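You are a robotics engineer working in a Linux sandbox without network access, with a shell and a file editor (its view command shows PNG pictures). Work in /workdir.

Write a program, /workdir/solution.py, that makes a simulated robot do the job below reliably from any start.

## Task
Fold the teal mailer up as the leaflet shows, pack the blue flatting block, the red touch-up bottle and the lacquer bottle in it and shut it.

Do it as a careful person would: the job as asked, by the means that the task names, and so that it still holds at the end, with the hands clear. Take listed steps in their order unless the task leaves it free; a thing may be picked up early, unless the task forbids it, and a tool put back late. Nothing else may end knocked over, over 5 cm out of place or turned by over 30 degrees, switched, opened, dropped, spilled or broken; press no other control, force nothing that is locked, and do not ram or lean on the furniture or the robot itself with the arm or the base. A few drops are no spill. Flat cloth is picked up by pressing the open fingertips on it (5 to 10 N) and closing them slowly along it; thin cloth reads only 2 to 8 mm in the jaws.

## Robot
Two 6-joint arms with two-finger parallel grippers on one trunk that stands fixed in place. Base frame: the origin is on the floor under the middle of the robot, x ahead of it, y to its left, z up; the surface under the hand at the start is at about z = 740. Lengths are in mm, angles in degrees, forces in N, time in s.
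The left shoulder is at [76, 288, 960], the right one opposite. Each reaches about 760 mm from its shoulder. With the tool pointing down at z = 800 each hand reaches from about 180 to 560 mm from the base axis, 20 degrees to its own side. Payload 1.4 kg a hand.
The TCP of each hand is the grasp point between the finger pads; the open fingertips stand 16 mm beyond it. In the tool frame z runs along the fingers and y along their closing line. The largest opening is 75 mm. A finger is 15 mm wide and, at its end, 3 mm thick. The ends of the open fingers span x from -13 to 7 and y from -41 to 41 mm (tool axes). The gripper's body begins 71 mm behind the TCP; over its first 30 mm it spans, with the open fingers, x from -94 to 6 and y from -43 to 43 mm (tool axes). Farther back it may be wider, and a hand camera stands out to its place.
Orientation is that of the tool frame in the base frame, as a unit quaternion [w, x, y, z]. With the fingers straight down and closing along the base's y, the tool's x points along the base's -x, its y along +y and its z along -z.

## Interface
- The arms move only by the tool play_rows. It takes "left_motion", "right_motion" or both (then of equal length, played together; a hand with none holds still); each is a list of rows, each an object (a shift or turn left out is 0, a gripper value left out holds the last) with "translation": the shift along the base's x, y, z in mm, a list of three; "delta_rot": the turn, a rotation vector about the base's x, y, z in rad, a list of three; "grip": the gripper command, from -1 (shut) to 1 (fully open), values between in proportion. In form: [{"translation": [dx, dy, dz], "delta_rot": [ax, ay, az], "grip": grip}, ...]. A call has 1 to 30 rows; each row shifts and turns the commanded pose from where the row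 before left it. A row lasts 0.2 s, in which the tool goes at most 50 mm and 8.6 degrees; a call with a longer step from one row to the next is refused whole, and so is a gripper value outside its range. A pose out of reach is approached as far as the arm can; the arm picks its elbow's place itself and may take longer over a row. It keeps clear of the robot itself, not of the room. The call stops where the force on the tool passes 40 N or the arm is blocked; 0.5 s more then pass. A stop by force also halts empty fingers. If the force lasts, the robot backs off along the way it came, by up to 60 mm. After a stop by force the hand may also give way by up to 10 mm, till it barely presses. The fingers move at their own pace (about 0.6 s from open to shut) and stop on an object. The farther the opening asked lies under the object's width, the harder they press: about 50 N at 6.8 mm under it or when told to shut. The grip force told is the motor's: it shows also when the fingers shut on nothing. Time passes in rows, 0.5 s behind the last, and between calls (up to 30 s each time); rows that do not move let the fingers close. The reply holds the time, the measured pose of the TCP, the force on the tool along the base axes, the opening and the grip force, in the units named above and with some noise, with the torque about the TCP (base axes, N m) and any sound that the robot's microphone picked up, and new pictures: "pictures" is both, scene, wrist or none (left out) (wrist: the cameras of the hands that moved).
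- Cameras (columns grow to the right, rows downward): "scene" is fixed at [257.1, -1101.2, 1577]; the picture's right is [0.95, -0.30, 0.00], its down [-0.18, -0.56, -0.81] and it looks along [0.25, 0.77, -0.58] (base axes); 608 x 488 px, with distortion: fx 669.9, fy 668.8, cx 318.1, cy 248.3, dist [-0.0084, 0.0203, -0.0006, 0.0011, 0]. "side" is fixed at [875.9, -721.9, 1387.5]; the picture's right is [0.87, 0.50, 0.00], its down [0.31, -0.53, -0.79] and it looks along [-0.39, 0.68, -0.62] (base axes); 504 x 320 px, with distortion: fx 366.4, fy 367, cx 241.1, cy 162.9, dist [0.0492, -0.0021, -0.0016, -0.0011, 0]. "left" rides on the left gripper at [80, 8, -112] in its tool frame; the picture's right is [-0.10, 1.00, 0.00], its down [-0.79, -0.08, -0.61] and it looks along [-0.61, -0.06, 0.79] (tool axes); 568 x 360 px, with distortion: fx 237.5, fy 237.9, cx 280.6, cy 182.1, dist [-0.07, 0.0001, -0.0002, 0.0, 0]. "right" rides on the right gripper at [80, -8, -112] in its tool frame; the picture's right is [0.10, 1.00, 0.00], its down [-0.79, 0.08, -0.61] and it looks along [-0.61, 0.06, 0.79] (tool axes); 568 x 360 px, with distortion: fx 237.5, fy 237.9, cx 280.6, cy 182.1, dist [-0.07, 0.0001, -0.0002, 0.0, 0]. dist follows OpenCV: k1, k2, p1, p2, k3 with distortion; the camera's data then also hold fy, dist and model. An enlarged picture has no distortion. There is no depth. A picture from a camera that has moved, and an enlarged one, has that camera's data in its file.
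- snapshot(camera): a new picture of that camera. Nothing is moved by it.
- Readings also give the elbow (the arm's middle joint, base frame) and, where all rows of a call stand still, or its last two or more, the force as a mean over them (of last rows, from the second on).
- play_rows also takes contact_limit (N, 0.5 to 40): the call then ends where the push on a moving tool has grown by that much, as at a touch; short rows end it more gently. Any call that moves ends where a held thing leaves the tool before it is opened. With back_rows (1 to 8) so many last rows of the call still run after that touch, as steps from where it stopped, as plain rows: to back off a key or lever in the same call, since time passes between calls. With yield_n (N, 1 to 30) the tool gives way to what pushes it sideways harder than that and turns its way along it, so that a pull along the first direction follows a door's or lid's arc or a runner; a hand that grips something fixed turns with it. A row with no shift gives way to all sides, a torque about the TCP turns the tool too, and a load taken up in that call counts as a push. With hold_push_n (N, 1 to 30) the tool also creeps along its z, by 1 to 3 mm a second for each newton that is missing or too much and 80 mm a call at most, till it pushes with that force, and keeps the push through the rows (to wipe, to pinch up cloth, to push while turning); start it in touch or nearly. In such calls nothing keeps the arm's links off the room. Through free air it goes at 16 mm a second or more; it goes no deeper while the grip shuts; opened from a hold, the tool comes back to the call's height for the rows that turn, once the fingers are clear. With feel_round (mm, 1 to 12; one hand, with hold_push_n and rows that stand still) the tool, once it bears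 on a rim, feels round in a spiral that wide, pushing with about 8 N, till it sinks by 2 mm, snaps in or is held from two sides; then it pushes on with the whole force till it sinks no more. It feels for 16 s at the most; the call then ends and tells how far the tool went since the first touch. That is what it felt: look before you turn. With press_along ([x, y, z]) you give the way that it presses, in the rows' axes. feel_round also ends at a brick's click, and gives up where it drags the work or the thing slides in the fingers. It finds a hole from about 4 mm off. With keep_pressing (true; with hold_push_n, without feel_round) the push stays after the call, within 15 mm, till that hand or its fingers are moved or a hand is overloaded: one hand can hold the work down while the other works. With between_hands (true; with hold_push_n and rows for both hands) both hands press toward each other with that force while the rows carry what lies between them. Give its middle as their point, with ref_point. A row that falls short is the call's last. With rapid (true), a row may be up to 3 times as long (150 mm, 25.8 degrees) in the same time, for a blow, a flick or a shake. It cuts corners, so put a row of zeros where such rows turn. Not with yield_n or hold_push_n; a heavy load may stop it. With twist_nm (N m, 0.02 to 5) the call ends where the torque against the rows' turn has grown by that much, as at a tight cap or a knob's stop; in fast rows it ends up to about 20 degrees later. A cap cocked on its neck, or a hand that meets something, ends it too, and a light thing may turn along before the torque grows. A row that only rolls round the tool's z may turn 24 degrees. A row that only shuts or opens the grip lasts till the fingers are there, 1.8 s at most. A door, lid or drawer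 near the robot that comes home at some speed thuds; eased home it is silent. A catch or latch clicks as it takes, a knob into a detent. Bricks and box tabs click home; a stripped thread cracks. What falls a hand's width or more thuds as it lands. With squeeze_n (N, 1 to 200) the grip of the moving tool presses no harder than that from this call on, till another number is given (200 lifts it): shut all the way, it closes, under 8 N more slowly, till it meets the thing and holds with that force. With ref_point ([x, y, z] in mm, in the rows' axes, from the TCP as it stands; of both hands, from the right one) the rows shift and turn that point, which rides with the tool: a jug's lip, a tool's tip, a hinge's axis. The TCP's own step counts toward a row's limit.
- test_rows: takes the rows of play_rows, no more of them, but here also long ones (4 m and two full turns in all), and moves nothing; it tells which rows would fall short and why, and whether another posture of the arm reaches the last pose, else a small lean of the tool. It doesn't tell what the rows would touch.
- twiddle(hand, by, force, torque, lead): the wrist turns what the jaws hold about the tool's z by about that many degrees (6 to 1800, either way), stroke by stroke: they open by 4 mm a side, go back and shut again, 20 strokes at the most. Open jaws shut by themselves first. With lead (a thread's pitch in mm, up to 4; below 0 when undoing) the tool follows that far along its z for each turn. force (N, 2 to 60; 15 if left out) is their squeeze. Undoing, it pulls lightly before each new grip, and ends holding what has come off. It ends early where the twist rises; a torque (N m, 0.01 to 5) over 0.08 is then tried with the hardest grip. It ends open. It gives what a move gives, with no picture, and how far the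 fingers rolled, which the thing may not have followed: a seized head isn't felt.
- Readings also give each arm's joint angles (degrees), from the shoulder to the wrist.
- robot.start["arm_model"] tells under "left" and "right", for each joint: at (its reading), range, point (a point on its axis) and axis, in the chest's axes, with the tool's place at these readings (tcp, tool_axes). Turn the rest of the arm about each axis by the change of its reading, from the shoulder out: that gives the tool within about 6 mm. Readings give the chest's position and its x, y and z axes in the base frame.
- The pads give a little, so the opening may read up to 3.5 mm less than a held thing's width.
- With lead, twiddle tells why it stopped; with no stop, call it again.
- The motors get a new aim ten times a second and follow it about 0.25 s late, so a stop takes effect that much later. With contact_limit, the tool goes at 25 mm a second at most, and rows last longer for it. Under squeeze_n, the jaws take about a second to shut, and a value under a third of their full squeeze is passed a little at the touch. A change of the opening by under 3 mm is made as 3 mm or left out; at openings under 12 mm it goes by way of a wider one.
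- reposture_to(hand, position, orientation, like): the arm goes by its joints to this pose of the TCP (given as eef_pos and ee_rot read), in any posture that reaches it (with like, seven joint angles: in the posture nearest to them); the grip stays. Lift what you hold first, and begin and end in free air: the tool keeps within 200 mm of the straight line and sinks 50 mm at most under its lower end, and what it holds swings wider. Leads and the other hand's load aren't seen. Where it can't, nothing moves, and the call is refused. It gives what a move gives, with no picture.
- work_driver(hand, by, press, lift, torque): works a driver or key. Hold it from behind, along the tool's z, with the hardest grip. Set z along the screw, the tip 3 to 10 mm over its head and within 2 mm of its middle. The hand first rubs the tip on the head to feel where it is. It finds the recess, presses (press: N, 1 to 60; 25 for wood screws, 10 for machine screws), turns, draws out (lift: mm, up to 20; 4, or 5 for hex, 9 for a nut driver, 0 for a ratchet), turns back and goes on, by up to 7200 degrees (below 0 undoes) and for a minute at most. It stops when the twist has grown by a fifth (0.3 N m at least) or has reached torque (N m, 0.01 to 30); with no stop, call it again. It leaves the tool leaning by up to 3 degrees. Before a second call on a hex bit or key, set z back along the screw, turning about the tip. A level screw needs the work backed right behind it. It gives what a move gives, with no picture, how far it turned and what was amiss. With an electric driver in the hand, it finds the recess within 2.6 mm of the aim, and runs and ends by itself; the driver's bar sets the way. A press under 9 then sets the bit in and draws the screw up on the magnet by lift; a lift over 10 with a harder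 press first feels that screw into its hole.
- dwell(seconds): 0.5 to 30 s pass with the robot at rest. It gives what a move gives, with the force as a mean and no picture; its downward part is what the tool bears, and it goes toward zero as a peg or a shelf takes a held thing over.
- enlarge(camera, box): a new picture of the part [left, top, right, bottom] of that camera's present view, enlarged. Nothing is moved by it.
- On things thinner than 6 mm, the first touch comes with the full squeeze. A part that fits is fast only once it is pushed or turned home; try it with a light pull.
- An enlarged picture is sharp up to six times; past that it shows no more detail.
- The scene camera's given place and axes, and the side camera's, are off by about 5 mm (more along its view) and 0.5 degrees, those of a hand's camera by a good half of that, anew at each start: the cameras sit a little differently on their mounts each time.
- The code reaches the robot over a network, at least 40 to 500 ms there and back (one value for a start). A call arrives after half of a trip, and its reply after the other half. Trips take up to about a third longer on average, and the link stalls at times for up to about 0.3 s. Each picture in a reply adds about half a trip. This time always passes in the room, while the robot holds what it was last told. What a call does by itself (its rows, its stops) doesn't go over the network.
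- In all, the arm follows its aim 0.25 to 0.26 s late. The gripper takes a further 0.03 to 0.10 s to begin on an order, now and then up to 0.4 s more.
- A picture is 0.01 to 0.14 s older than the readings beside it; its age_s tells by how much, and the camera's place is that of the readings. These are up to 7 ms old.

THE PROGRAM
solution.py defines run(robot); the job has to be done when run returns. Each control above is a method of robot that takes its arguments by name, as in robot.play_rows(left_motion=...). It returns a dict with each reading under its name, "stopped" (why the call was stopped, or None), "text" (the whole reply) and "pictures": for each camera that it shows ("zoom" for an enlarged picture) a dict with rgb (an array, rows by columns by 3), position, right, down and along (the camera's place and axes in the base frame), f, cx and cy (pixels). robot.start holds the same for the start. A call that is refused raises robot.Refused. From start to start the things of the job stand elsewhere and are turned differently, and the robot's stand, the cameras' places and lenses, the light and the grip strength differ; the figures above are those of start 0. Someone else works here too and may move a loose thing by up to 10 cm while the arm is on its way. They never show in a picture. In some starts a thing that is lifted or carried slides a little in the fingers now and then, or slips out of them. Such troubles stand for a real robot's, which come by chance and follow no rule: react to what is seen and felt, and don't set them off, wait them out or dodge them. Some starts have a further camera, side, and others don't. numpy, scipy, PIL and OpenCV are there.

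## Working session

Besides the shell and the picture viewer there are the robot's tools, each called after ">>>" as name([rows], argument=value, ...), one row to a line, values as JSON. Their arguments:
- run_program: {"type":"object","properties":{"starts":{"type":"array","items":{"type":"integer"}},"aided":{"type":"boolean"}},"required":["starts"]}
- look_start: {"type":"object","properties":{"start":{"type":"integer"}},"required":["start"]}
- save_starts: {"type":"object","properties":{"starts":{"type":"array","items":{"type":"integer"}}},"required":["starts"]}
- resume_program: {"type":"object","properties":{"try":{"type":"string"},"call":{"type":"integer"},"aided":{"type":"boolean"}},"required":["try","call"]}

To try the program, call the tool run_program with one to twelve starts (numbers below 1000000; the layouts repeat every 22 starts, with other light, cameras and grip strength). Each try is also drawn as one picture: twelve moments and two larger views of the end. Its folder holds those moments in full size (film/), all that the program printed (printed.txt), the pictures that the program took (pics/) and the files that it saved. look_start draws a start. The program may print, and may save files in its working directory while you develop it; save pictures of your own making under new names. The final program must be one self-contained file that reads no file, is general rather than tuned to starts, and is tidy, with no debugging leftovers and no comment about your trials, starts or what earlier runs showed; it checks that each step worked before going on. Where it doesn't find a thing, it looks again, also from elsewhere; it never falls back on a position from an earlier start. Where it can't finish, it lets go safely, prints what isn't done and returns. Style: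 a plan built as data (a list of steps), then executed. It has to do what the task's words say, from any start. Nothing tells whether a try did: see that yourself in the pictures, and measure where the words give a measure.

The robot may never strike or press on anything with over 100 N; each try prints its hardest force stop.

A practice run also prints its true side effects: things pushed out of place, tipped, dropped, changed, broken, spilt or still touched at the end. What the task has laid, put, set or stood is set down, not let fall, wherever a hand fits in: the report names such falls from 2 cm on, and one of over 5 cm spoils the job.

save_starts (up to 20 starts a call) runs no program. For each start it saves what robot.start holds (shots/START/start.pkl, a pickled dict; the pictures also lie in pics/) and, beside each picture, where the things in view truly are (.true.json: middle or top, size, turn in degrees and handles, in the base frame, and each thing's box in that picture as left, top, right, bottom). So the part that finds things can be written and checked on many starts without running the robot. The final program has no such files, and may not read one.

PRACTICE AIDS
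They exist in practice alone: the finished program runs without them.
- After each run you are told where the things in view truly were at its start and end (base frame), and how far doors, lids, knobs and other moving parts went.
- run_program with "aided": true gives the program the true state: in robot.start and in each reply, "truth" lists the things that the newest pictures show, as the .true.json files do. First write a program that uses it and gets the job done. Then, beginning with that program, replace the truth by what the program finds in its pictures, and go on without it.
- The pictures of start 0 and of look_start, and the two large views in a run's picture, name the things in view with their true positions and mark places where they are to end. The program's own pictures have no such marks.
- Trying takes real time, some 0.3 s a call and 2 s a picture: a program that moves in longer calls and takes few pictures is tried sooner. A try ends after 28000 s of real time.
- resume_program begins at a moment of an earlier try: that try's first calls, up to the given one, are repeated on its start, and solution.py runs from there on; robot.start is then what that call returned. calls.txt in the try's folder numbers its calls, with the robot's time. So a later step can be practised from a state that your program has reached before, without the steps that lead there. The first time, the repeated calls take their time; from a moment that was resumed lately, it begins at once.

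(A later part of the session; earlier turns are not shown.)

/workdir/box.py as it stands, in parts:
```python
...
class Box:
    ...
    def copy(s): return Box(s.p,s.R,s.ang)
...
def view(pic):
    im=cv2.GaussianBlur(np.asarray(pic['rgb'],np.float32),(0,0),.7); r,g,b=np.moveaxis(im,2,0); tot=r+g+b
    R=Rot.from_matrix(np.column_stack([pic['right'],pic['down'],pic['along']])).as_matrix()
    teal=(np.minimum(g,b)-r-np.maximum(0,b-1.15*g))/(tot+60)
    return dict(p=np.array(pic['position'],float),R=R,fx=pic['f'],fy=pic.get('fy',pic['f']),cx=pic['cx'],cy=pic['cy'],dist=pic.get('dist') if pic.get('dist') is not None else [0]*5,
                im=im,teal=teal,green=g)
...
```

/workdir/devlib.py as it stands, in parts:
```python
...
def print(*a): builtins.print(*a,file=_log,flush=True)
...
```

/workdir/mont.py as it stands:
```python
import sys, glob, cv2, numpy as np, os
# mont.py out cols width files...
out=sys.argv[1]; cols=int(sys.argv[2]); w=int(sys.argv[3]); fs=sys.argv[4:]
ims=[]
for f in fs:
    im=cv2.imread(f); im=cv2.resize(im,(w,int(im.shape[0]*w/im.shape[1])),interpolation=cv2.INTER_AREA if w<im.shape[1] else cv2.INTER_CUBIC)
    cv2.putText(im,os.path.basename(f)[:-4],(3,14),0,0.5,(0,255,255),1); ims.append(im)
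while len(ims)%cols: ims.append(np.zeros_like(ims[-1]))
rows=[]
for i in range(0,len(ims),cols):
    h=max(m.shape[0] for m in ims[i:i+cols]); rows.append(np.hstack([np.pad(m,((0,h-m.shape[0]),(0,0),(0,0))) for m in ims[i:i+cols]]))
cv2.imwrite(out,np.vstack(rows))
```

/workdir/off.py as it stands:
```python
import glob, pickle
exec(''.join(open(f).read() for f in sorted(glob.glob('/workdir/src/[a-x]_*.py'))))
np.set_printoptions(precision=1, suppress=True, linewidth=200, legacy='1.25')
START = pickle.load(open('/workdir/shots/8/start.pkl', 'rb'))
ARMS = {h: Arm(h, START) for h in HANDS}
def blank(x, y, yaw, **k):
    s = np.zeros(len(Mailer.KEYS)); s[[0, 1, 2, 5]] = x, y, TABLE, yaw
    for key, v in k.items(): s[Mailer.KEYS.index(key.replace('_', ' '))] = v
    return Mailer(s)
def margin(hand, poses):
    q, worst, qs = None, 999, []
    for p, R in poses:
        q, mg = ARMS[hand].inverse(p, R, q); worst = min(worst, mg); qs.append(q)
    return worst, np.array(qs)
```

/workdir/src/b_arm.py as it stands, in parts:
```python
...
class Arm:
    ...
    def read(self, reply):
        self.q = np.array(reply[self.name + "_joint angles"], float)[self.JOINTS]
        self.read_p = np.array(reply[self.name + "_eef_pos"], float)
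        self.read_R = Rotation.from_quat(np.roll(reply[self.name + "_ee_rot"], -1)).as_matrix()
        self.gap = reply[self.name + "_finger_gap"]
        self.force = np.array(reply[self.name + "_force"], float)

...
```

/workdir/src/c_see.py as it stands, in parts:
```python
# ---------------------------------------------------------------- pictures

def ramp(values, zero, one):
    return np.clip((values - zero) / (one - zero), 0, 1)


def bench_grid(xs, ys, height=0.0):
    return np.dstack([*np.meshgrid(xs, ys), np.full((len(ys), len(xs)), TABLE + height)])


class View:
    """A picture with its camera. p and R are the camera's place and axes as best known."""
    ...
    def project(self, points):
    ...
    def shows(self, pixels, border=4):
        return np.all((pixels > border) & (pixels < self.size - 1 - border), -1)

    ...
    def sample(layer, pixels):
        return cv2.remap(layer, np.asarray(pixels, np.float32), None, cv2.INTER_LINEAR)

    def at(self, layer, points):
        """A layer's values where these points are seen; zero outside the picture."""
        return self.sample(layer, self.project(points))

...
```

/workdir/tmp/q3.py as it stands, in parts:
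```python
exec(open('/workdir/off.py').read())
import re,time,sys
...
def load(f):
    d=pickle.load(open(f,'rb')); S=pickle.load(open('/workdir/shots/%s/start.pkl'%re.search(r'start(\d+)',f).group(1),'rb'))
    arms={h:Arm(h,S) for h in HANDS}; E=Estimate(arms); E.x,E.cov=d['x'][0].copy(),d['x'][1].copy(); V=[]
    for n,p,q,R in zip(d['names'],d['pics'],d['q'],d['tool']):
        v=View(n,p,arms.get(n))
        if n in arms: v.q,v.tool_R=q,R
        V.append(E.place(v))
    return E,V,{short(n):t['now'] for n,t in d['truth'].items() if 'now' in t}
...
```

>>> run_program(starts=[0,14,3,9], aided=true)

```text
start 0: the program ran to its end; ended at 1072 s after 537 calls; force stops 0; side effects: none; picture: runs/068_start0/film.png
truly, at the start (base frame, mm): teal mailer middle [500.0, -141.0, 741.0], turned -15.0 degrees; blue flatting block middle [496.0, -311.0, 750.0], turned -150.0 degrees; teal mailer inside top [501.0, -137.0, 743.0], turned -15.0 degrees; red touch-up bottle middle [708.0, 124.0, 760.0], turned 0.0 degrees; lacquer bottle middle [380.0, 35.0, 760.0], turned -9.0 degrees; teal mailer left front ear middle [379.0, -191.0, 741.0], turned to -0.0 degrees (shut 90.0, open 0.0); teal mailer left wall top middle [351.0, -101.0, 741.0], turned to -0.0 degrees (shut 90.0, open 0.0); teal mailer left outer wall middle [386.0, -110.0, 741.0], turned to -0.0 degrees (shut 90.0, open 0.0); teal mailer left inner wall middle [318.0, -92.0, 741.0], turned to -0.0 degrees (shut 90.0, open 0.0); teal mailer left lid wing middle [447.0, 40.0, 741.0], turned to 0.0 degrees (shut 90.0, open 0.0); teal mailer front wall middle [479.0, -219.0, 741.0], turned to 0.0 degrees (shut 90.0, open 0.0); teal mailer left back ear middle [421.0, -37.0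, 741.0], turned to 0.0 degrees (shut 90.0, open 0.0); teal mailer lid middle [542.0, 15.0, 741.0], turned to -0.0 degrees (shut 90.0, open 0.0); teal mailer tuck flap middle [562.0, 88.0, 741.0], turned to -0.0 degrees (shut 90.0, open 0.0); teal mailer back wall middle [522.0, -62.0, 741.0], turned to -0.0 degrees (shut 90.0, open 0.0); teal mailer right front ear middle [580.0, -245.0, 741.0], turned to -0.0 degrees (shut 90.0, open 0.0)
truly, at the end (base frame, mm): teal mailer middle [392.0, -13.0, 741.0], turned -111.0 degrees; blue flatting block middle [595.0, -338.0, 750.0], turned 175.0 degrees; teal mailer inside top [396.0, -14.0, 743.0], turned -111.0 degrees; red touch-up bottle middle [585.0, 424.0, 760.0], turned 30.0 degrees; lacquer bottle middle [394.0, 431.0, 760.0], turned 57.0 degrees; teal mailer right lid wing middle [403.0, -122.0, 853.0], turned to -0.1 degrees (shut 90.0, open 0.0); teal mailer right wall top middle [363.0, -90.0, 807.0], turned to 88.0 degrees (shut 90.0, open 0.0); teal mailer left wall top middle [438.0, 106.0, 794.0], turned to 57.6 degrees (shut 90.0, open 0.0); teal mailer left inner wall middle [429.0, 82.0, 816.0], turned to 35.9 degrees (shut 90.0, open 0.0); teal mailer right outer wall middle [361.0, -93.0, 774.0], turned to 89.6 degrees (shut 90.0, open 0.0); teal mailer right back ear middle [389.0, -100.0, 773.0], turned to 89.4 degrees (shut 90.0, open 0.0); teal mailer tuck flap middle [437.0, -30.0, 930.0], turned to -1.2 degrees (shut 90.0, open 0.0); teal mailer right inner wall middle [364.0, -87.0, 775.0], turned to 91.4 degrees (shut 90.0, open 0.0); teal mailer right front ear middle [336.0, -80.0, 773.0], turned to 89.4 degrees (shut 90.0, open 0.0); teal mailer left front ear middle [396.0, 75.0,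 773.0], turned to 88.0 degrees (shut 90.0, open 0.0); teal mailer left lid wing middle [473.0, 61.0, 853.0], turned to 0.4 degrees (shut 90.0, open 0.0)
truly, parts that move: teal mailer left front ear turns from 90 (shut) to 0 (open) degrees: -0 at the start, -19.3 to 147.2 on the way, 88 at the end; teal mailer left wall top turns from 90 (shut) to 0 (open) degrees: -0 at the start, -7.1 to 98.6 on the way, 57.6 at the end; teal mailer left outer wall turns from 90 (shut) to 0 (open) degrees: -0 at the start, -0.4 to 89.2 on the way, 48.8 at the end; teal mailer left inner wall turns from 90 (shut) to 0 (open) degrees: -0 at the start, -9 to 63.6 on the way, 35.9 at the end; teal mailer left lid wing turns from 90 (shut) to 0 (open) degrees: 0 at the start, 0 to 12.9 on the way, 0.4 at the end; teal mailer front wall turns from 90 (shut) to 0 (open) degrees: 0 at the start, -15.4 to 143.4 on the way, 88.3 at the end; teal mailer left back ear turns from 90 (shut) to 0 (open) degrees: 0 at the start, -5.9 to 161.9 on the way, 89.3 at the end; teal mailer lid turns from 90 (shut) to 0 (open) degrees: -0 at the start, -0 to 17 on the way, 2.2 at the end
Could not fold the left side wall up and lock it: the left wall's tab would not click into the floor
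Could not fold the left side wall up and lock it: the right hand missed the front wall
Could not fold the left side wall up and lock it: the right hand missed the front wall

start 14: the program ran to its end; ended at 340 s after 228 calls; force stops 0; side effects: kit box on the floor; picture: runs/068_start14/film.png
truly, at the start (base frame, mm): teal mailer middle [458.0, 70.0, 741.0], turned -79.0 degrees; blue flatting block middle [618.0, -130.0, 750.0], turned 114.0 degrees; teal mailer inside top [462.0, 71.0, 743.0], turned -79.0 degrees; red touch-up bottle middle [536.0, 385.0, 760.0], turned 116.0 degrees; lacquer bottle middle [636.0, 336.0, 760.0], turned 73.0 degrees; teal mailer right front ear middle [399.0, -47.0, 741.0], turned to -0.0 degrees (shut 90.0, open 0.0); teal mailer left front ear middle [360.0, 158.0, 741.0], turned to -0.0 degrees (shut 90.0, open 0.0); teal mailer left inner wall middle [422.0, 256.0, 741.0], turned to -0.0 degrees (shut 90.0, open 0.0); teal mailer front wall middle [378.0, 55.0, 741.0], turned to 0.0 degrees (shut 90.0, open 0.0); teal mailer left wall top middle [429.0, 222.0, 741.0], turned to -0.0 degrees (shut 90.0, open 0.0); teal mailer right outer wall middle [480.0, -46.0, 741.0], turned to -0.0 degrees (shut 90.0, open 0.0); teal mailer right wall top middle [487.0, -81.0, 741.0], turned to -0.0 degrees (shut 90.0, open 0.0); teal mailer right inner wall middle [493.0, -115.0, 741.0], turned to -0.0 degrees (shut 90.0, open 0.0); teal mailer left outer wall middle [435.0, 187.0, 741.0], turned to -0.0 degrees (shut 90.0, open 0.0); teal mailer right back ear middle [556.0, -17.0, 741.0], turned to 0.0 degrees (shut 90.0, open 0.0); teal mailer left back ear middle [517.0, 187.0, 741.0], turned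 to 0.0 degrees (shut 90.0, open 0.0)
truly, at the end (base frame, mm): teal mailer middle [374.0, 200.0, 48.0], turned -66.0 degrees; blue flatting block middle [594.0, -291.0, 750.0], turned 24.0 degrees; teal mailer inside top [377.0, 201.0, 50.0], turned -66.0 degrees; red touch-up bottle middle [525.0, 453.0, 760.0], turned 124.0 degrees; lacquer bottle middle [411.0, 449.0, 760.0], turned 93.0 degrees
truly, parts that move: teal mailer right front ear turns from 90 (shut) to 0 (open) degrees: -0 at the start, -0 to -0 on the way, 0 at the end; teal mailer left front ear turns from 90 (shut) to 0 (open) degrees: -0 at the start, -0 to -0 on the way, 0 at the end; teal mailer left inner wall turns from 90 (shut) to 0 (open) degrees: -0 at the start, -0.3 to -0 on the way, -0.3 at the end; teal mailer front wall turns from 90 (shut) to 0 (open) degrees: 0 at the start, 0 to 0 on the way, -0 at the end; teal mailer left wall top turns from 90 (shut) to 0 (open) degrees: -0 at the start, -0.4 to -0 on the way, -0.4 at the end; teal mailer right outer wall turns from 90 (shut) to 0 (open) degrees: -0 at the start, -0 to -0 on the way, 0 at the end; teal mailer right wall top turns from 90 (shut) to 0 (open) degrees: -0 at the start, -0.1 to -0 on the way, -0.1 at the end; teal mailer right inner wall turns from 90 (shut) to 0 (open) degrees: -0 at the start, -0 to -0 on the way, 0 at the end
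Could not crease the front and back walls: the right hand missed the side wall
Could not crease the front and back walls: the mailer is not where it should be
Could not crease the front and back walls: the mailer is not where it should be

start 3: the program ran to its end; ended at 998 s after 510 calls; force stops 0; side effects: none; picture: runs/068_start3/film.png
truly, at the start (base frame, mm): teal mailer middle [435.0, 15.0, 741.0], turned -77.0 degrees; blue flatting block middle [364.0, -287.0, 750.0], turned -155.0 degrees; teal mailer inside top [438.0, 16.0, 743.0], turned -77.0 degrees; red touch-up bottle middle [362.0, 437.0, 760.0], turned 96.0 degrees; lacquer bottle middle [283.0, 208.0, 760.0], turned 169.0 degrees; teal mailer front wall middle [355.0, -3.0, 741.0], turned to 0.0 degrees (shut 90.0, open 0.0); teal mailer right front ear middle [380.0, -104.0, 741.0], turned to -0.0 degrees (shut 90.0, open 0.0); teal mailer left front ear middle [333.0, 99.0, 741.0], turned to -0.0 degrees (shut 90.0, open 0.0); teal mailer left inner wall middle [392.0, 200.0, 741.0], turned to -0.0 degrees (shut 90.0, open 0.0); teal mailer left wall top middle [400.0, 166.0, 741.0], turned to -0.0 degrees (shut 90.0, open 0.0); teal mailer left outer wall middle [408.0, 131.0, 741.0], turned to -0.0 degrees (shut 90.0, open 0.0); teal mailer right outer wall middle [461.0, -100.0, 741.0], turned to -0.0 degrees (shut 90.0, open 0.0); teal mailer right wall top middle [469.0, -135.0, 741.0], turned to -0.0 degrees (shut 90.0, open 0.0); teal mailer right inner wall middle [477.0, -169.0, 741.0], turned to -0.0 degrees (shut 90.0, open 0.0); teal mailer left back ear middle [489.0, 134.0, 741.0], turned to 0.0 degrees (shut 90.0, open 0.0); teal mailer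 back wall middle [514.0, 33.0, 741.0], turned to -0.0 degrees (shut 90.0, open 0.0)
truly, at the end (base frame, mm): teal mailer middle [422.0, -11.0, 741.0], turned -95.0 degrees; blue flatting block middle [414.0, -40.0, 753.0], turned 176.0 degrees; teal mailer inside top [426.0, -11.0, 743.0], turned -95.0 degrees; red touch-up bottle middle [451.0, 24.0, 763.0], turned 70.0 degrees; lacquer bottle middle [487.0, 435.0, 760.0], turned -151.0 degrees; teal mailer right lid wing middle [465.0, -113.0, 853.0], turned to 1.3 degrees (shut 90.0, open 0.0); teal mailer right wall top middle [415.0, -93.0, 806.0], turned to 93.7 degrees (shut 90.0, open 0.0); teal mailer right front ear middle [388.0, -91.0, 772.0], turned to 89.4 degrees (shut 90.0, open 0.0); teal mailer right outer wall middle [415.0, -96.0, 774.0], turned to 89.6 degrees (shut 90.0, open 0.0); teal mailer left lid wing middle [481.0, 83.0, 853.0], turned to 1.3 degrees (shut 90.0, open 0.0); teal mailer left wall top middle [429.0, 72.0, 807.0], turned to 90.2 degrees (shut 90.0, open 0.0); teal mailer right inner wall middle [416.0, -89.0, 774.0], turned to 85.7 degrees (shut 90.0, open 0.0); teal mailer left front ear middle [401.0, 74.0, 772.0], turned to 89.4 degrees (shut 90.0, open 0.0); teal mailer right back ear middle [443.0, -95.0, 773.0], turned to 89.4 degrees (shut 90.0, open 0.0); teal mailer left outer wall middle [429.0, 75.0, 774.0], turned to 89.6 degrees (shut 90.0, open 0.0); teal mailer left inner wall middle [428.0, 68.0, 775.0], turned to 89.1 degrees (shut 90.0, open 0.0)
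truly, parts that move: teal mailer front wall turns from 90 (shut) to 0 (open) degrees: 0 at the start, -13.6 to 142.9 on the way, 90 at the end; teal mailer right front ear turns from 90 (shut) to 0 (open) degrees: -0 at the start, -18.2 to 155.4 on the way, 89.4 at the end; teal mailer left front ear turns from 90 (shut) to 0 (open) degrees: -0 at the start, -18.2 to 145.7 on the way, 89.4 at the end; teal mailer left inner wall turns from 90 (shut) to 0 (open) degrees: -0 at the start, -0 to 107.5 on the way, 89.1 at the end; teal mailer left wall top turns from 90 (shut) to 0 (open) degrees: -0 at the start, -0.4 to 98.2 on the way, 90.2 at the end; teal mailer left outer wall turns from 90 (shut) to 0 (open) degrees: -0 at the start, -0.5 to 90.4 on the way, 89.6 at the end; teal mailer right outer wall turns from 90 (shut) to 0 (open) degrees: -0 at the start, -1.8 to 90.4 on the way, 89.6 at the end; teal mailer right wall top turns from 90 (shut) to 0 (open) degrees: -0 at the start, -0.5 to 94.3 on the way, 93.7 at the end
Could not pack the lacquer bottle: the left hand kept missing the lacquer bottle
Could not pack the lacquer bottle: the left hand kept missing the lacquer bottle
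Could not pack the lacquer bottle: the left hand kept missing the lacquer bottle

start 9: the program ran to its end; ended at 847 s after 492 calls; force stops 3, the hardest at 42 N; side effects: none; picture: runs/068_start9/film.png
truly, at the start (base frame, mm): teal mailer middle [473.0, -108.0, 741.0], turned -73.0 degrees; blue flatting block middle [366.0, -353.0, 750.0], turned -141.0 degrees; teal mailer inside top [476.0, -107.0, 743.0], turned -73.0 degrees; red touch-up bottle middle [492.0, 197.0, 760.0], turned 111.0 degrees; lacquer bottle middle [525.0, 266.0, 760.0], turned 168.0 degrees; teal mailer front wall middle [395.0, -131.0, 741.0], turned to 0.0 degrees (shut 90.0, open 0.0); teal mailer left front ear middle [366.0, -31.0, 741.0], turned to -0.0 degrees (shut 90.0, open 0.0); teal mailer right front ear middle [426.0, -230.0, 741.0], turned to -0.0 degrees (shut 90.0, open 0.0); teal mailer left outer wall middle [439.0, 6.0, 741.0], turned to -0.0 degrees (shut 90.0, open 0.0); teal mailer right outer wall middle [506.0, -221.0, 741.0], turned to -0.0 degrees (shut 90.0, open 0.0); teal mailer left wall top middle [428.0, 40.0, 741.0], turned to -0.0 degrees (shut 90.0, open 0.0); teal mailer left inner wall middle [418.0, 74.0, 741.0], turned to -0.0 degrees (shut 90.0, open 0.0); teal mailer right wall top middle [517.0, -256.0, 741.0], turned to -0.0 degrees (shut 90.0, open 0.0); teal mailer back wall middle [551.0, -84.0, 741.0], turned to -0.0 degrees (shut 90.0, open 0.0); teal mailer left back ear middle [519.0, 15.0, 741.0], turned to 0.0 degrees (shut 90.0, open 0.0); teal mailer right inner wall middle [527.0, -289.0, 741.0], turned to -0.0 degrees (shut 90.0, open 0.0)
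truly, at the end (base frame, mm): teal mailer middle [394.0, -33.0, 742.0], turned -107.0 degrees; blue flatting block middle [587.0, -363.0, 750.0], turned 173.0 degrees; teal mailer inside top [398.0, -35.0, 743.0], turned -107.0 degrees; red touch-up bottle middle [426.0, 430.0, 760.0], turned 145.0 degrees; lacquer bottle middle [543.0, 427.0, 760.0], turned -173.0 degrees; teal mailer right wall top middle [357.0, -155.0, 795.0], turned to 44.0 degrees (shut 90.0, open 0.0); teal mailer right lid wing middle [440.0, -150.0, 849.0], turned to 3.0 degrees (shut 90.0, open 0.0); teal mailer right inner wall middle [366.0, -126.0, 808.0], turned to 67.6 degrees (shut 90.0, open 0.0); teal mailer right outer wall middle [363.0, -135.0, 767.0], turned to 50.7 degrees (shut 90.0, open 0.0); teal mailer right front ear middle [326.0, -101.0, 779.0], turned to 84.8 degrees (shut 90.0, open 0.0); teal mailer right back ear middle [405.0, -125.0, 777.0], turned to 85.1 degrees (shut 90.0, open 0.0); teal mailer left inner wall middle [448.0, 148.0, 742.0], turned to 0.3 degrees (shut 90.0, open 0.0); teal mailer left front ear middle [374.0, 59.0, 779.0], turned to 87.7 degrees (shut 90.0, open 0.0); teal mailer left wall top middle [438.0, 114.0, 742.0], turned to 0.4 degrees (shut 90.0, open 0.0); teal mailer tuck flap middle [490.0, -63.0, 923.0], turned to -1.3 degrees (shut 90.0, open 0.0); teal mailer left lid wing middle [498.0, 38.0, 849.0], turned to 0.5 degrees (shut 90.0, open 0.0)
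truly, parts that move: teal mailer front wall turns from 90 (shut) to 0 (open) degrees: 0 at the start, -15 to 141.2 on the way, 60.2 at the end; teal mailer left front ear turns from 90 (shut) to 0 (open) degrees: -0 at the start, -12.8 to 148.6 on the way, 87.7 at the end; teal mailer right front ear turns from 90 (shut) to 0 (open) degrees: -0 at the start, -12.8 to 151.2 on the way, 84.8 at the end; teal mailer left outer wall turns from 90 (shut) to 0 (open) degrees: -0 at the start, -0.5 to 6.4 on the way, -0 at the end; teal mailer right outer wall turns from 90 (shut) to 0 (open) degrees: -0 at the start, -0.6 to 90.4 on the way, 50.7 at the end; teal mailer left wall top turns from 90 (shut) to 0 (open) degrees: -0 at the start, -0.5 to 0.4 on the way, 0.4 at the end; teal mailer left inner wall turns from 90 (shut) to 0 (open) degrees: -0 at the start, -0 to 0.5 on the way, 0.3 at the end; teal mailer right wall top turns from 90 (shut) to 0 (open) degrees: -0 at the start, -0.6 to 79.8 on the way, 44 at the end
Could not fold the back wall up: the back stands at 37 degrees
Could not fold the right side wall up and lock it: the right wall's tab would not click into the floor
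Could not fold the right side wall up and lock it: the left hand missed the front wall
Could not fold the right side wall up and lock it: the left hand missed the front wall
```

```bash
cd /workdir && ./st 4 | cut -c1-700; echo; grep -n -A32 "== step 2 " runs/068_start14/log.txt | cut -c1-260
```

```text
03:32:27
068_start0: == step 11 fold the left side wall up and lock it call 418 | FAILED 487 [close_side] Trouble("the left wall's tab would not click into the floor") 
FAILED 508 [hold_front pinch] Trouble('the right hand missed the front wall') 
FAILED 527 [hold_front pinch] Trouble('the right hand missed the front wall') 
068_start14: == step 2 crease the front and back walls call 157 | FAILED 188 [lift_blank pinch] Trouble('the right hand missed the side wall') 
068_start3: == step 15 pack the lacquer bottle call 439 | FAILED 452 [pack take] Trouble('the left hand kept missing the lacquer bottle') 
FAILED 477 [pack take] Trouble('the left hand kept missing the lacquer bottle') 
FAILED 502 [pack take] Trouble('the left hand kept missing the lacquer bottle') 
068_start9: == step 9 fold the right side wall up and lock it call 370 | FAILED 250 [check] Trouble('the back stands at 37 degrees') 
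FAILED 441 [close_side] Trouble("the right wall's tab would not click into the floor") 
FAILED 462 [hold_front pinch] Trouble('the left hand missed the front wall') 
FAILED 482 [hold_front pinch] Trouble('the left hand missed the front wall') 

58:== step 2 crease the front and back walls call 157
59--- turn_blank [] 157
60--- overhang_front [] 157
61-overhang -91.7 [388.4 -12.6 269.6]
62-# 164 heard: thud
63-look 172 [0.03 0.02 0.00] [253. 23.1 740. 0. 0. -90.4]  | true [374.0, 200.0, 48.0] y-66.0 t19
64-overhang 43.7 [253. 23.1 -90.4]
65--- lift_blank [] 172
66-# 182 left hand out of reach, approached as far as the arm can: row 1 (row 1: the arm would meet the robot's body; short by 3.0 mm and 0.0 degrees)
67-# 183 left hand out of reach, approached as far as the arm can: row 4 (row 4: the arm would meet the robot's body; short by 3.0 mm and 0.0 degrees)
68-seesaw 729.4 [148.5 68.4 719.2] 183.0 [-0.5 0. 0.9]
69-pinch 0.00
70-FAILED 188 [lift_blank pinch] Trouble('the right hand missed the side wall') 
71-look 203 [0.02 0.05 0.00] [254.8 59.9 740. 0. 0. -87.8]  | true [374.0, 200.0, 48.0] y-66.0 t19
72-look 217 [0.02 0.04 0.00] [253.8 83.9 740. 0. 0. -84.1]  | true [374.0, 200.0, 48.0] y-66.0 t19
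73-# 221 left hand out of reach, approached as far as the arm can: row 3 (row 3: joint 4 at its end (1 is at the shoulder); short by 14.0 mm and 0.0 degrees)
```

View /workdir/runs/068_start14/film.png

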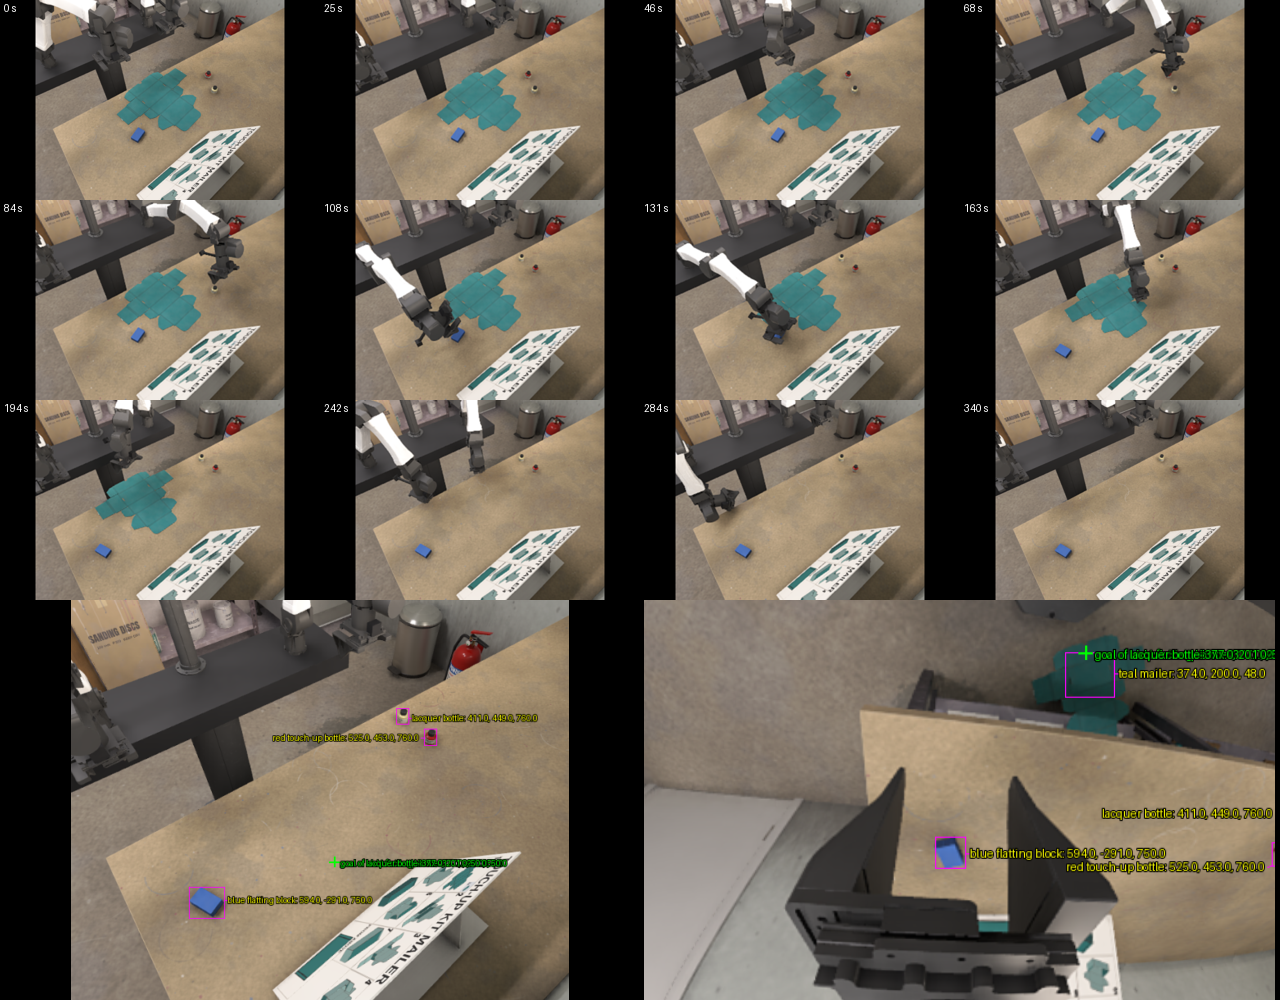

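```bash
cd /workdir && sed -n 1,58p runs/068_start14/log.txt | cut -c1-200; grep -h "^edge" runs/06[0-8]*/log.txt | tr '\n' ';'; ls runs/068_start14/pics | head -80 | tr '\n' ' '; grep -n "snapshot" runs/068_start14/calls.txt | sed -n 12,60p | cut -c1-60 | tr '\n' ';'
```

```text
== step 0 find the blank and the things to pack call 0
-- find_blank [] 0
blank [460. 85. 284.] 0.85 T[458, 70, 741] y-79.0 t0
-- calibrate [] 5
left [0.70 0.70 0.82 0.75 0.73] [455.8 66.5 279.3] T[458, 70, 741] y-79.0 t0
right [0.66 0.76 0.72 0.70] [452. 58.9 278.6] T[458, 70, 741] y-79.0 t0
-- find_bench_edge [] 32
edge 271.0 0.19 0.09
edge 197.0 0.17 0.07
-- find_things [] 37
spot red left 0.69 [538.9 367.9 760. ] 0.00 True T[536, 385, 760] y116.0 t0
spot cream left 0.56 [635.4 314.8 760. ] 0.00 True T[636, 336, 760] y73.0 t0
spot blue right 0.43 [ 597.1 -179. 750. ] 16.0 True T[618, -130, 750] y114.0 t0
== step 1 turn the blank to face the robot call 43
-- clear_bench [] 43
spot red left 0.87 [540.2 371.9 760. ] 0.00 True T[536, 385, 760] y116.0 t0
gap 30.8 [543.1 373.4 752.9] 8.5 24 14.0
! moved 51 red tou [536.0 387.0 760.0] [522.0 451.0 769.0] 1
! moved 55 red tou [524.0 453.0 767.0] [523.0 453.0 763.0] 0
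parked [530.2 439. 760.1]
spot red left 0.83 [531.1 440.9 760. ] 0.00 True T[525, 453, 760] y124.0 t0
spot cream left 0.78 [640.1 318.2 760. ] 0.00 True T[636, 336, 760] y73.0 t0
gap 30.9 [641.6 318.6 748.1] 1.80 24 14.0
! moved 68 lacquer [637.0 336.0 760.0] [404.0 449.0 771.0] 0
! moved 71 lacquer [405.0 450.0 768.0] [411.0 449.0 760.0] 0
parked [411.4 440.3 764.9]
spot cream left 0.54 [417.1 441.1 760. ] 0.00 True T[411, 449, 760] y93.0 t0
spot blue right 0.76 [ 606.8 -147.2 750. ] 84.0 True T[618, -130, 750] y114.0 t0
spot blue right 0.77 [ 652.1 -103.9 750. ] 116.0 True T[618, -130, 750] y114.0 t0
spot blue right 0.42 [ 637.7 -128.9 750. ] 116.0 True T[618, -130, 750] y114.0 t0
spot blue right 0.43 [ 600.3 -178.9 750. ] 14.0 True T[618, -130, 750] y114.0 t0
spot blue right 0.78 [ 611.2 -143.4 750. ] 118.0 True T[618, -130, 750] y114.0 t0
spot blue right 0.95 [ 622. -140.9 750. ] 112.0 True T[618, -130, 750] y114.0 t0
# 90 right hand out of reach, approached as far as the arm can: row 2 (row 2: the arm is stretched; short by 8.0 mm and 0.0 degrees)
# 91 right hand out of reach, approached as far as the arm can: row 1 (row 1: the arm is stretched; short by 7.0 mm and 0.0 degrees)
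# 91 stopped in row 2 (right hand): the arm was blocked; the commanded pose is now the measured one
gap 59.0 [ 627.5 -139.3 756.5] 22.0 24 8.8
! moved 97 blue fl [620.0 -132.0 750.0] [598.0 -287.0 764.0] 1
! moved 98 blue fl [598.0 -287.0 764.0] [589.0 -291.0 753.0] 2
! moved 99 blue fl [589.0 -291.0 753.0] [602.0 -291.0 767.0] 1
! moved 100 blue fl [602.0 -291.0 767.0] [586.0 -292.0 752.0] 2
! moved 101 blue fl [586.0 -292.0 752.0] [600.0 -291.0 766.0] 1
! moved 102 blue fl [600.0 -291.0 766.0] [594.0 -291.0 750.0] 1
parked [ 584.4 -317.2 742.6]
spot blue right 0.78 [ 582.8 -315.5 750. ] 18.0 True T[594, -291, 750] y24.0 t0
-- turn_blank [] 108
stroke left [-153.5 168. 0. ] [595. 235.9 740. ] [565.3 103. 740. ] [396.7 -31.7 -90.3]
look 118 [0.95 0.61 0.76] [434.7 19.7 740. 0. 0. 269.9]  | true [440.0, 29.0, 742.0] y-90.0 t0
stroke left [-113.2 213.6 0. ] [648.5 132.5 740. ] [569.8 75.6 740. ] [371.8 -28.9 -90.7]
look 128 [0.95 0.70 0.83] [390.1 -11.2 740. 0. 0. 271.2]  | true [395.0, -3.0, 742.0] y-89.0 t0
-- calibrate [] 128
left [0.63 0.74 0.82 0.72 0.76] [386.4 -12.7 269.2] T[395, -3, 742] y-89.0 t0
right [0.59 0.67 0.75 0.69 0.73] [388.4 -12.6 269.6] T[395, -3, 742] y-89.0 t0
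-- find_bench_edge [] 151
edge 265.0 0.17 0.06
edge 183.0 0.17 0.03
-- clear_bench [] 156
== step 2 crease the front and back walls call 157
edge 282.0 0.41 0.09;edge 282.0 0.41 0.08;edge 208.0 0.26 0.04;edge 209.0 0.33 0.06;edge 247.0 0.36 0.08;edge 248.0 0.48 0.07;edge 238.0 0.29 0.06;edge 238.0 0.46 0.07;edge 282.0 0.41 0.09;edge 282.0 0.41 0.08;edge 284.0 0.59 0.09;edge 284.0 0.58 0.07;edge 269.0 0.18 0.09;edge 342.0 0.23 0.06;edge 209.0 0.26 0.04;edge 209.0 0.32 0.05;edge 208.0 0.26 0.01;edge 208.0 0.33 0.04;edge 254.0 0.41 0.04;edge 253.0 0.52 0.04;edge 281.0 0.41 0.09;edge 282.0 0.41 0.08;edge 283.0 0.58 0.09;edge 284.0 0.57 0.07;edge 271.0 0.18 0.09;edge 343.0 0.21 0.06;edge 208.0 0.26 0.04;edge 209.0 0.33 0.06;edge 209.0 0.26 0.01;edge 209.0 0.33 0.04;edge 253.0 0.42 0.04;edge 253.0 0.52 0.04;edge 253.0 0.42 0.04;edge 253.0 0.52 0.04;edge 282.0 0.40 0.09;edge 282.0 0.40 0.08;edge 284.0 0.54 0.09;edge 284.0 0.52 0.07;edge 271.0 0.19 0.09;edge 197.0 0.17 0.07;edge 265.0 0.17 0.06;edge 183.0 0.17 0.03;edge 253.0 0.41 0.04;edge 253.0 0.53 0.04;edge 253.0 0.42 0.04;edge 252.0 0.52 0.04;edge 244.0 0.36 0.04;edge 248.0 0.48 0.07;edge 246.0 0.37 0.05;edge 248.0 0.47 0.06;000_left.json 000_left.png 000_right.json 000_right.png 000_scene.json 000_scene.png 000_side.json 000_side.png 002_left.json 002_left.png 003_right.json 003_right.png 004_scene.json 004_scene.png 005_zoom.json 005_zoom.png 008_left.json 008_left.png 009_left.json 009_left.png 012_left.json 012_left.png 013_left.json 013_left.png 015_left.json 015_left.png 016_left.json 016_left.png 019_left.json 019_left.png 021_left.json 021_left.png 025_right.json 025_right.png 026_right.json 026_right.png 029_right.json 029_right.png 030_right.json 030_right.png 032_right.json 032_right.png 033_right.json 033_right.png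 036_right.json 036_right.png 040_left.json 040_left.png 042_left.json 042_left.png 046_left.json 046_left.png 049_right.json 049_right.png 054_left.json 054_left.png 072_left.json 072_left.png 075_left.json 075_left.png 088_left.json 088_left.png 092_right.json 092_right.png 095_right.json 095_right.png 097_right.json 097_right.png 100_right.json 100_right.png 103_right.json 103_right.png 106_right.json 106_right.png 128_right.json 128_right.png 140_left.json 140_left.png 141_right.json 141_right.png 22:22 27.4 s snapshot;23:23 27.8 s snapshot;25:25 31.4 s snapshot;26:26 31.7 s snapshot;28:28 33.9 s snapshot;29:29 34.1 s snapshot;31:31 39.2 s snapshot;34:34 46.4 s snapshot;36:36 47.8 s snapshot;39:39 52.7 s snapshot;42:42 55.9 s snapshot;46:46 61.5 s snapshot;60:60 79.0 s snapshot;63:63 82.8 s snapshot;73:73 98.3 s snapshot;76:76 104.3 s snapshot;78:78 108.6 s snapshot;80:80 112.1 s snapshot;82:82 115.9 s snapshot;85:85 121.2 s snapshot;87:87 123.5 s snapshot;106:106 147.5 s snapshot;116:116 165.5 s snapshot;117:117 165.7 s snapshot;126:126 177.9 s snapshot;127:127 178.2 s snapshot;131:131 182.8 s snapshot;133:133 184.5 s snapshot;135:135 187.8 s snapshot;137:137 189.7 s snapshot;139:139 194.4 s snapshot;142:142 200.4 s snapshot;144:144 202.1 s snapshot;146:146 205.4 s snapshot;148:148 207.3 s snapshot;150:150 212.1 s snapshot;153:153 218.7 s snapshot;155:155 220.1 s snapshot;170:170 244.6 s snapshot;171:171 244.8 s snapshot;201:201 295.7 s snapshot;202:202 296.0 s snapshot;215:215 319.1 s snapshot;216:216 319.3 s snapshot;
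```

```bash
cd /workdir && python mont.py m.jpg 2 568 runs/068_start14/pics/046_left.png runs/068_start14/pics/054_left.png $(ls runs/068_start14/pics/*_left.png | sed -n '10,13p') ; ls runs/068_start14/pics/*_left.png | sed -n '10,13p'; cat runs/068_start14/pics/040_left.json | head -c 600
```

```text
runs/068_start14/pics/021_left.png
runs/068_start14/pics/040_left.png
runs/068_start14/pics/042_left.png
runs/068_start14/pics/046_left.png
{"position": [361.6, 179.5, 1015.0], "right": [0.9998, -0.0129, 0.0148], "down": [-0.0192, -0.8042, 0.5941], "along": [0.0042, -0.5943, -0.8043], "f": 237.5, "cx": 280.6, "cy": 182.1, "fy": 237.9, "dist": [-0.07, 0.0001, -0.0002, 0.0, 0], "model": "radial", "age_s": 0.03}
```

View /workdir/m.jpg

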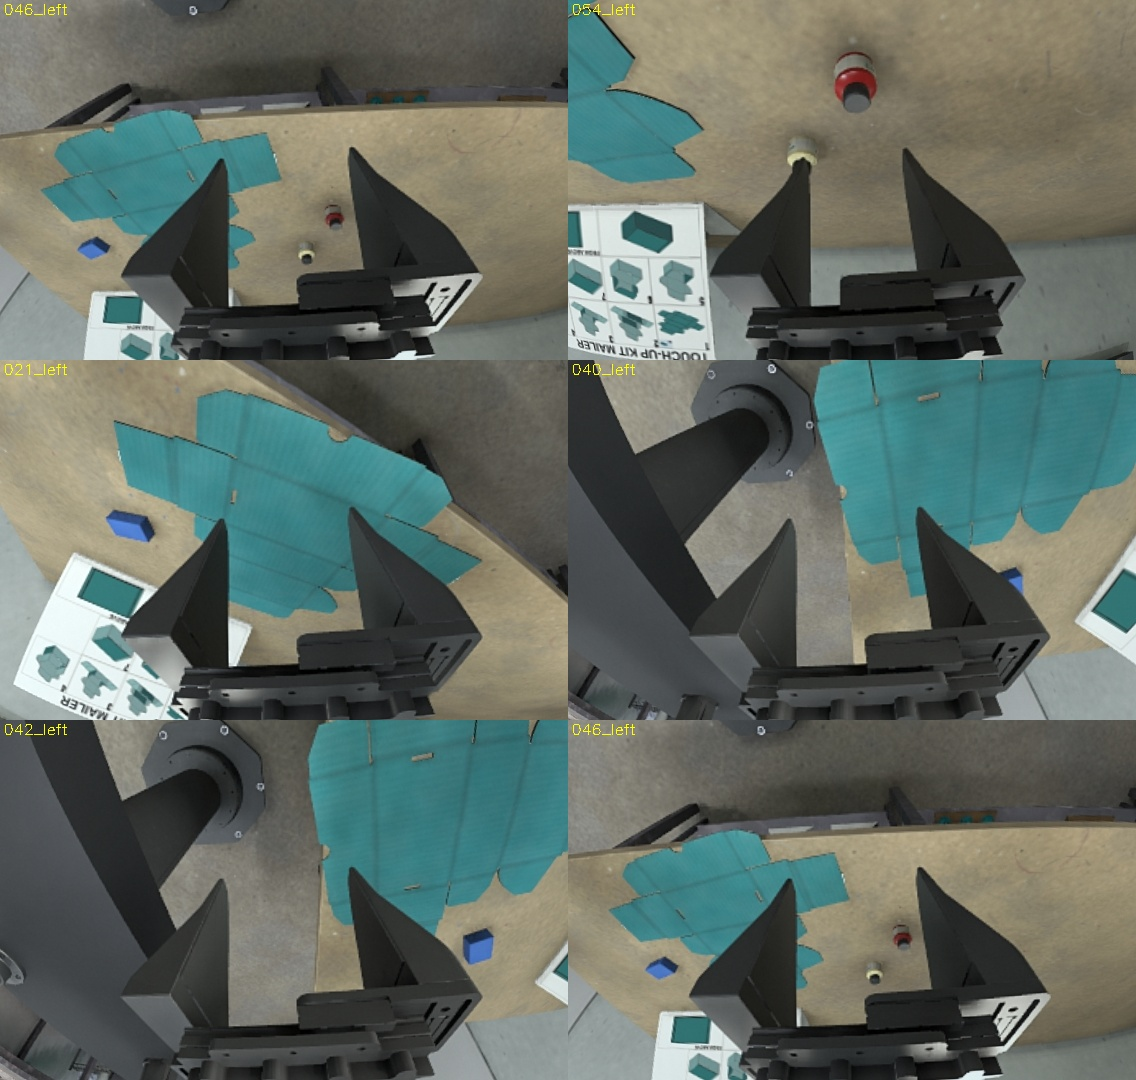

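```bash
cd /workdir && ls shots | tr '\n' ' '; cat > tmp/e1.py <<'EOF'
exec(open('/workdir/off.py').read())
import os
def edge_profile(view, xs, ys):
    pixels = view.project(bench_grid(xs, ys))
    colour = np.log(view.sample(view.image, pixels) + 15)
    usable = view.shows(pixels) & (view.sample(cv2.dilate(view.teal, np.ones((5, 5))), pixels) < 0.04)
    usable = usable[:, 6:] & usable[:, :-6] & (view.sample(view.colours["bench"], pixels)[:, 6:] > 0.5)
    change = cv2.blur(colour[:, 6:] - colour[:, :-6], (1, 7))
    change = np.linalg.norm(change * [1, 1, 1], axis=2) + 2 * np.abs(change[..., 0] - change[..., 2])
    return np.convolve((ramp(change, 0.08, 0.3) * usable).mean(0), np.ones(5) / 5, "same")
ims=[]
for s in sorted(map(int,os.listdir('shots'))):
    st=pickle.load(open('shots/%d/start.pkl'%s,'rb')); v=View('scene',st['pictures']['scene'])
    xs,ys=np.arange(130,420.),np.arange(-380,560,4.)
    p=edge_profile(v,xs,ys); k=p.argmax(); q=p.copy(); q[max(0,k-15):k+15]=0
    print(s,v.p.round(),xs[3+k],p[k].round(2),xs[3+q.argmax()],q.max().round(2))
    ims.append(v.at(v.image,bench_grid(xs[::2],ys[::1]))[...,::-1])
while len(ims)%8: ims.append(0*ims[0])
cv2.imwrite('m.jpg',np.vstack([np.hstack(ims[i:i+8]) for i in range(0,len(ims),8)]))
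EOF
python tmp/e1.py
```

```text
0 1 10 11 12 13 14 15 16 17 18 19 2 20 21 22 3 4 40 41 44 5 6 63 7 8 85 9 0 [  257. -1101.  1577.] 294.0 0.86 152.0 0.58
1 [  436. -1168.  1530.] 299.0 0.68 141.0 0.35
2 [ 210.  310. 1597.] 251.0 0.35 162.0 0.25
3 [ 323.  669. 1612.] 262.0 0.6 169.0 0.23
4 [ 633. -484. 1612.] 245.0 0.44 273.0 0.2
5 [   1.  386. 1708.] 191.0 0.49 343.0 0.46
6 [ 298.  786. 1824.] 258.0 0.39 166.0 0.23
7 [ 326.  653. 1398.] 242.0 0.43 303.0 0.06
8 [ 105. -614. 1357.] 245.0 0.37 175.0 0.23
9 [ 377.  810. 1921.] 248.0 0.51 154.0 0.34
10 [  158. -1371.  1908.] 267.0 0.53 183.0 0.33
11 [   42. -1002.  1648.] 245.0 0.46 178.0 0.35
12 [ 233. -541. 1638.] 253.0 0.54 166.0 0.34
13 [ -167. -1006.  2192.] 258.0 0.77 205.0 0.17
14 [1013. -281. 1563.] 337.0 0.77 140.0 0.05
15 [ 201. -739. 1479.] 297.0 0.81 158.0 0.69
16 [  67.  712. 1369.] 246.0 0.78 183.0 0.39
17 [ 192. -608. 1454.] 200.0 0.71 159.0 0.47
18 [ 228. -850. 1412.] 199.0 0.5 159.0 0.49
19 [ 116. -684. 1442.] 201.0 0.64 174.0 0.53
20 [ 263.  544. 1677.] 252.0 0.49 161.0 0.28
21 [-130. 1328. 1898.] 312.0 0.62 220.0 0.31
22 [  240. -1125.  1533.] 306.0 0.81 163.0 0.68
40 [ -86. -677. 1441.] 219.0 0.5 235.0 0.09
41 [ 808. -469. 1573.] 203.0 0.75 249.0 0.13
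44 [ 361. -711. 1525.] 306.0 0.44 158.0 0.35
63 [ 134. 1161. 2073.] 192.0 0.84 163.0 0.4
85 [  33. 1066. 1610.] 194.0 0.68 219.0 0.2[ WARN:0@1.019] global loadsave.cpp:1063 imwrite_ Unsupported depth image for selected encoder is fallbacked to CV_8U.
```

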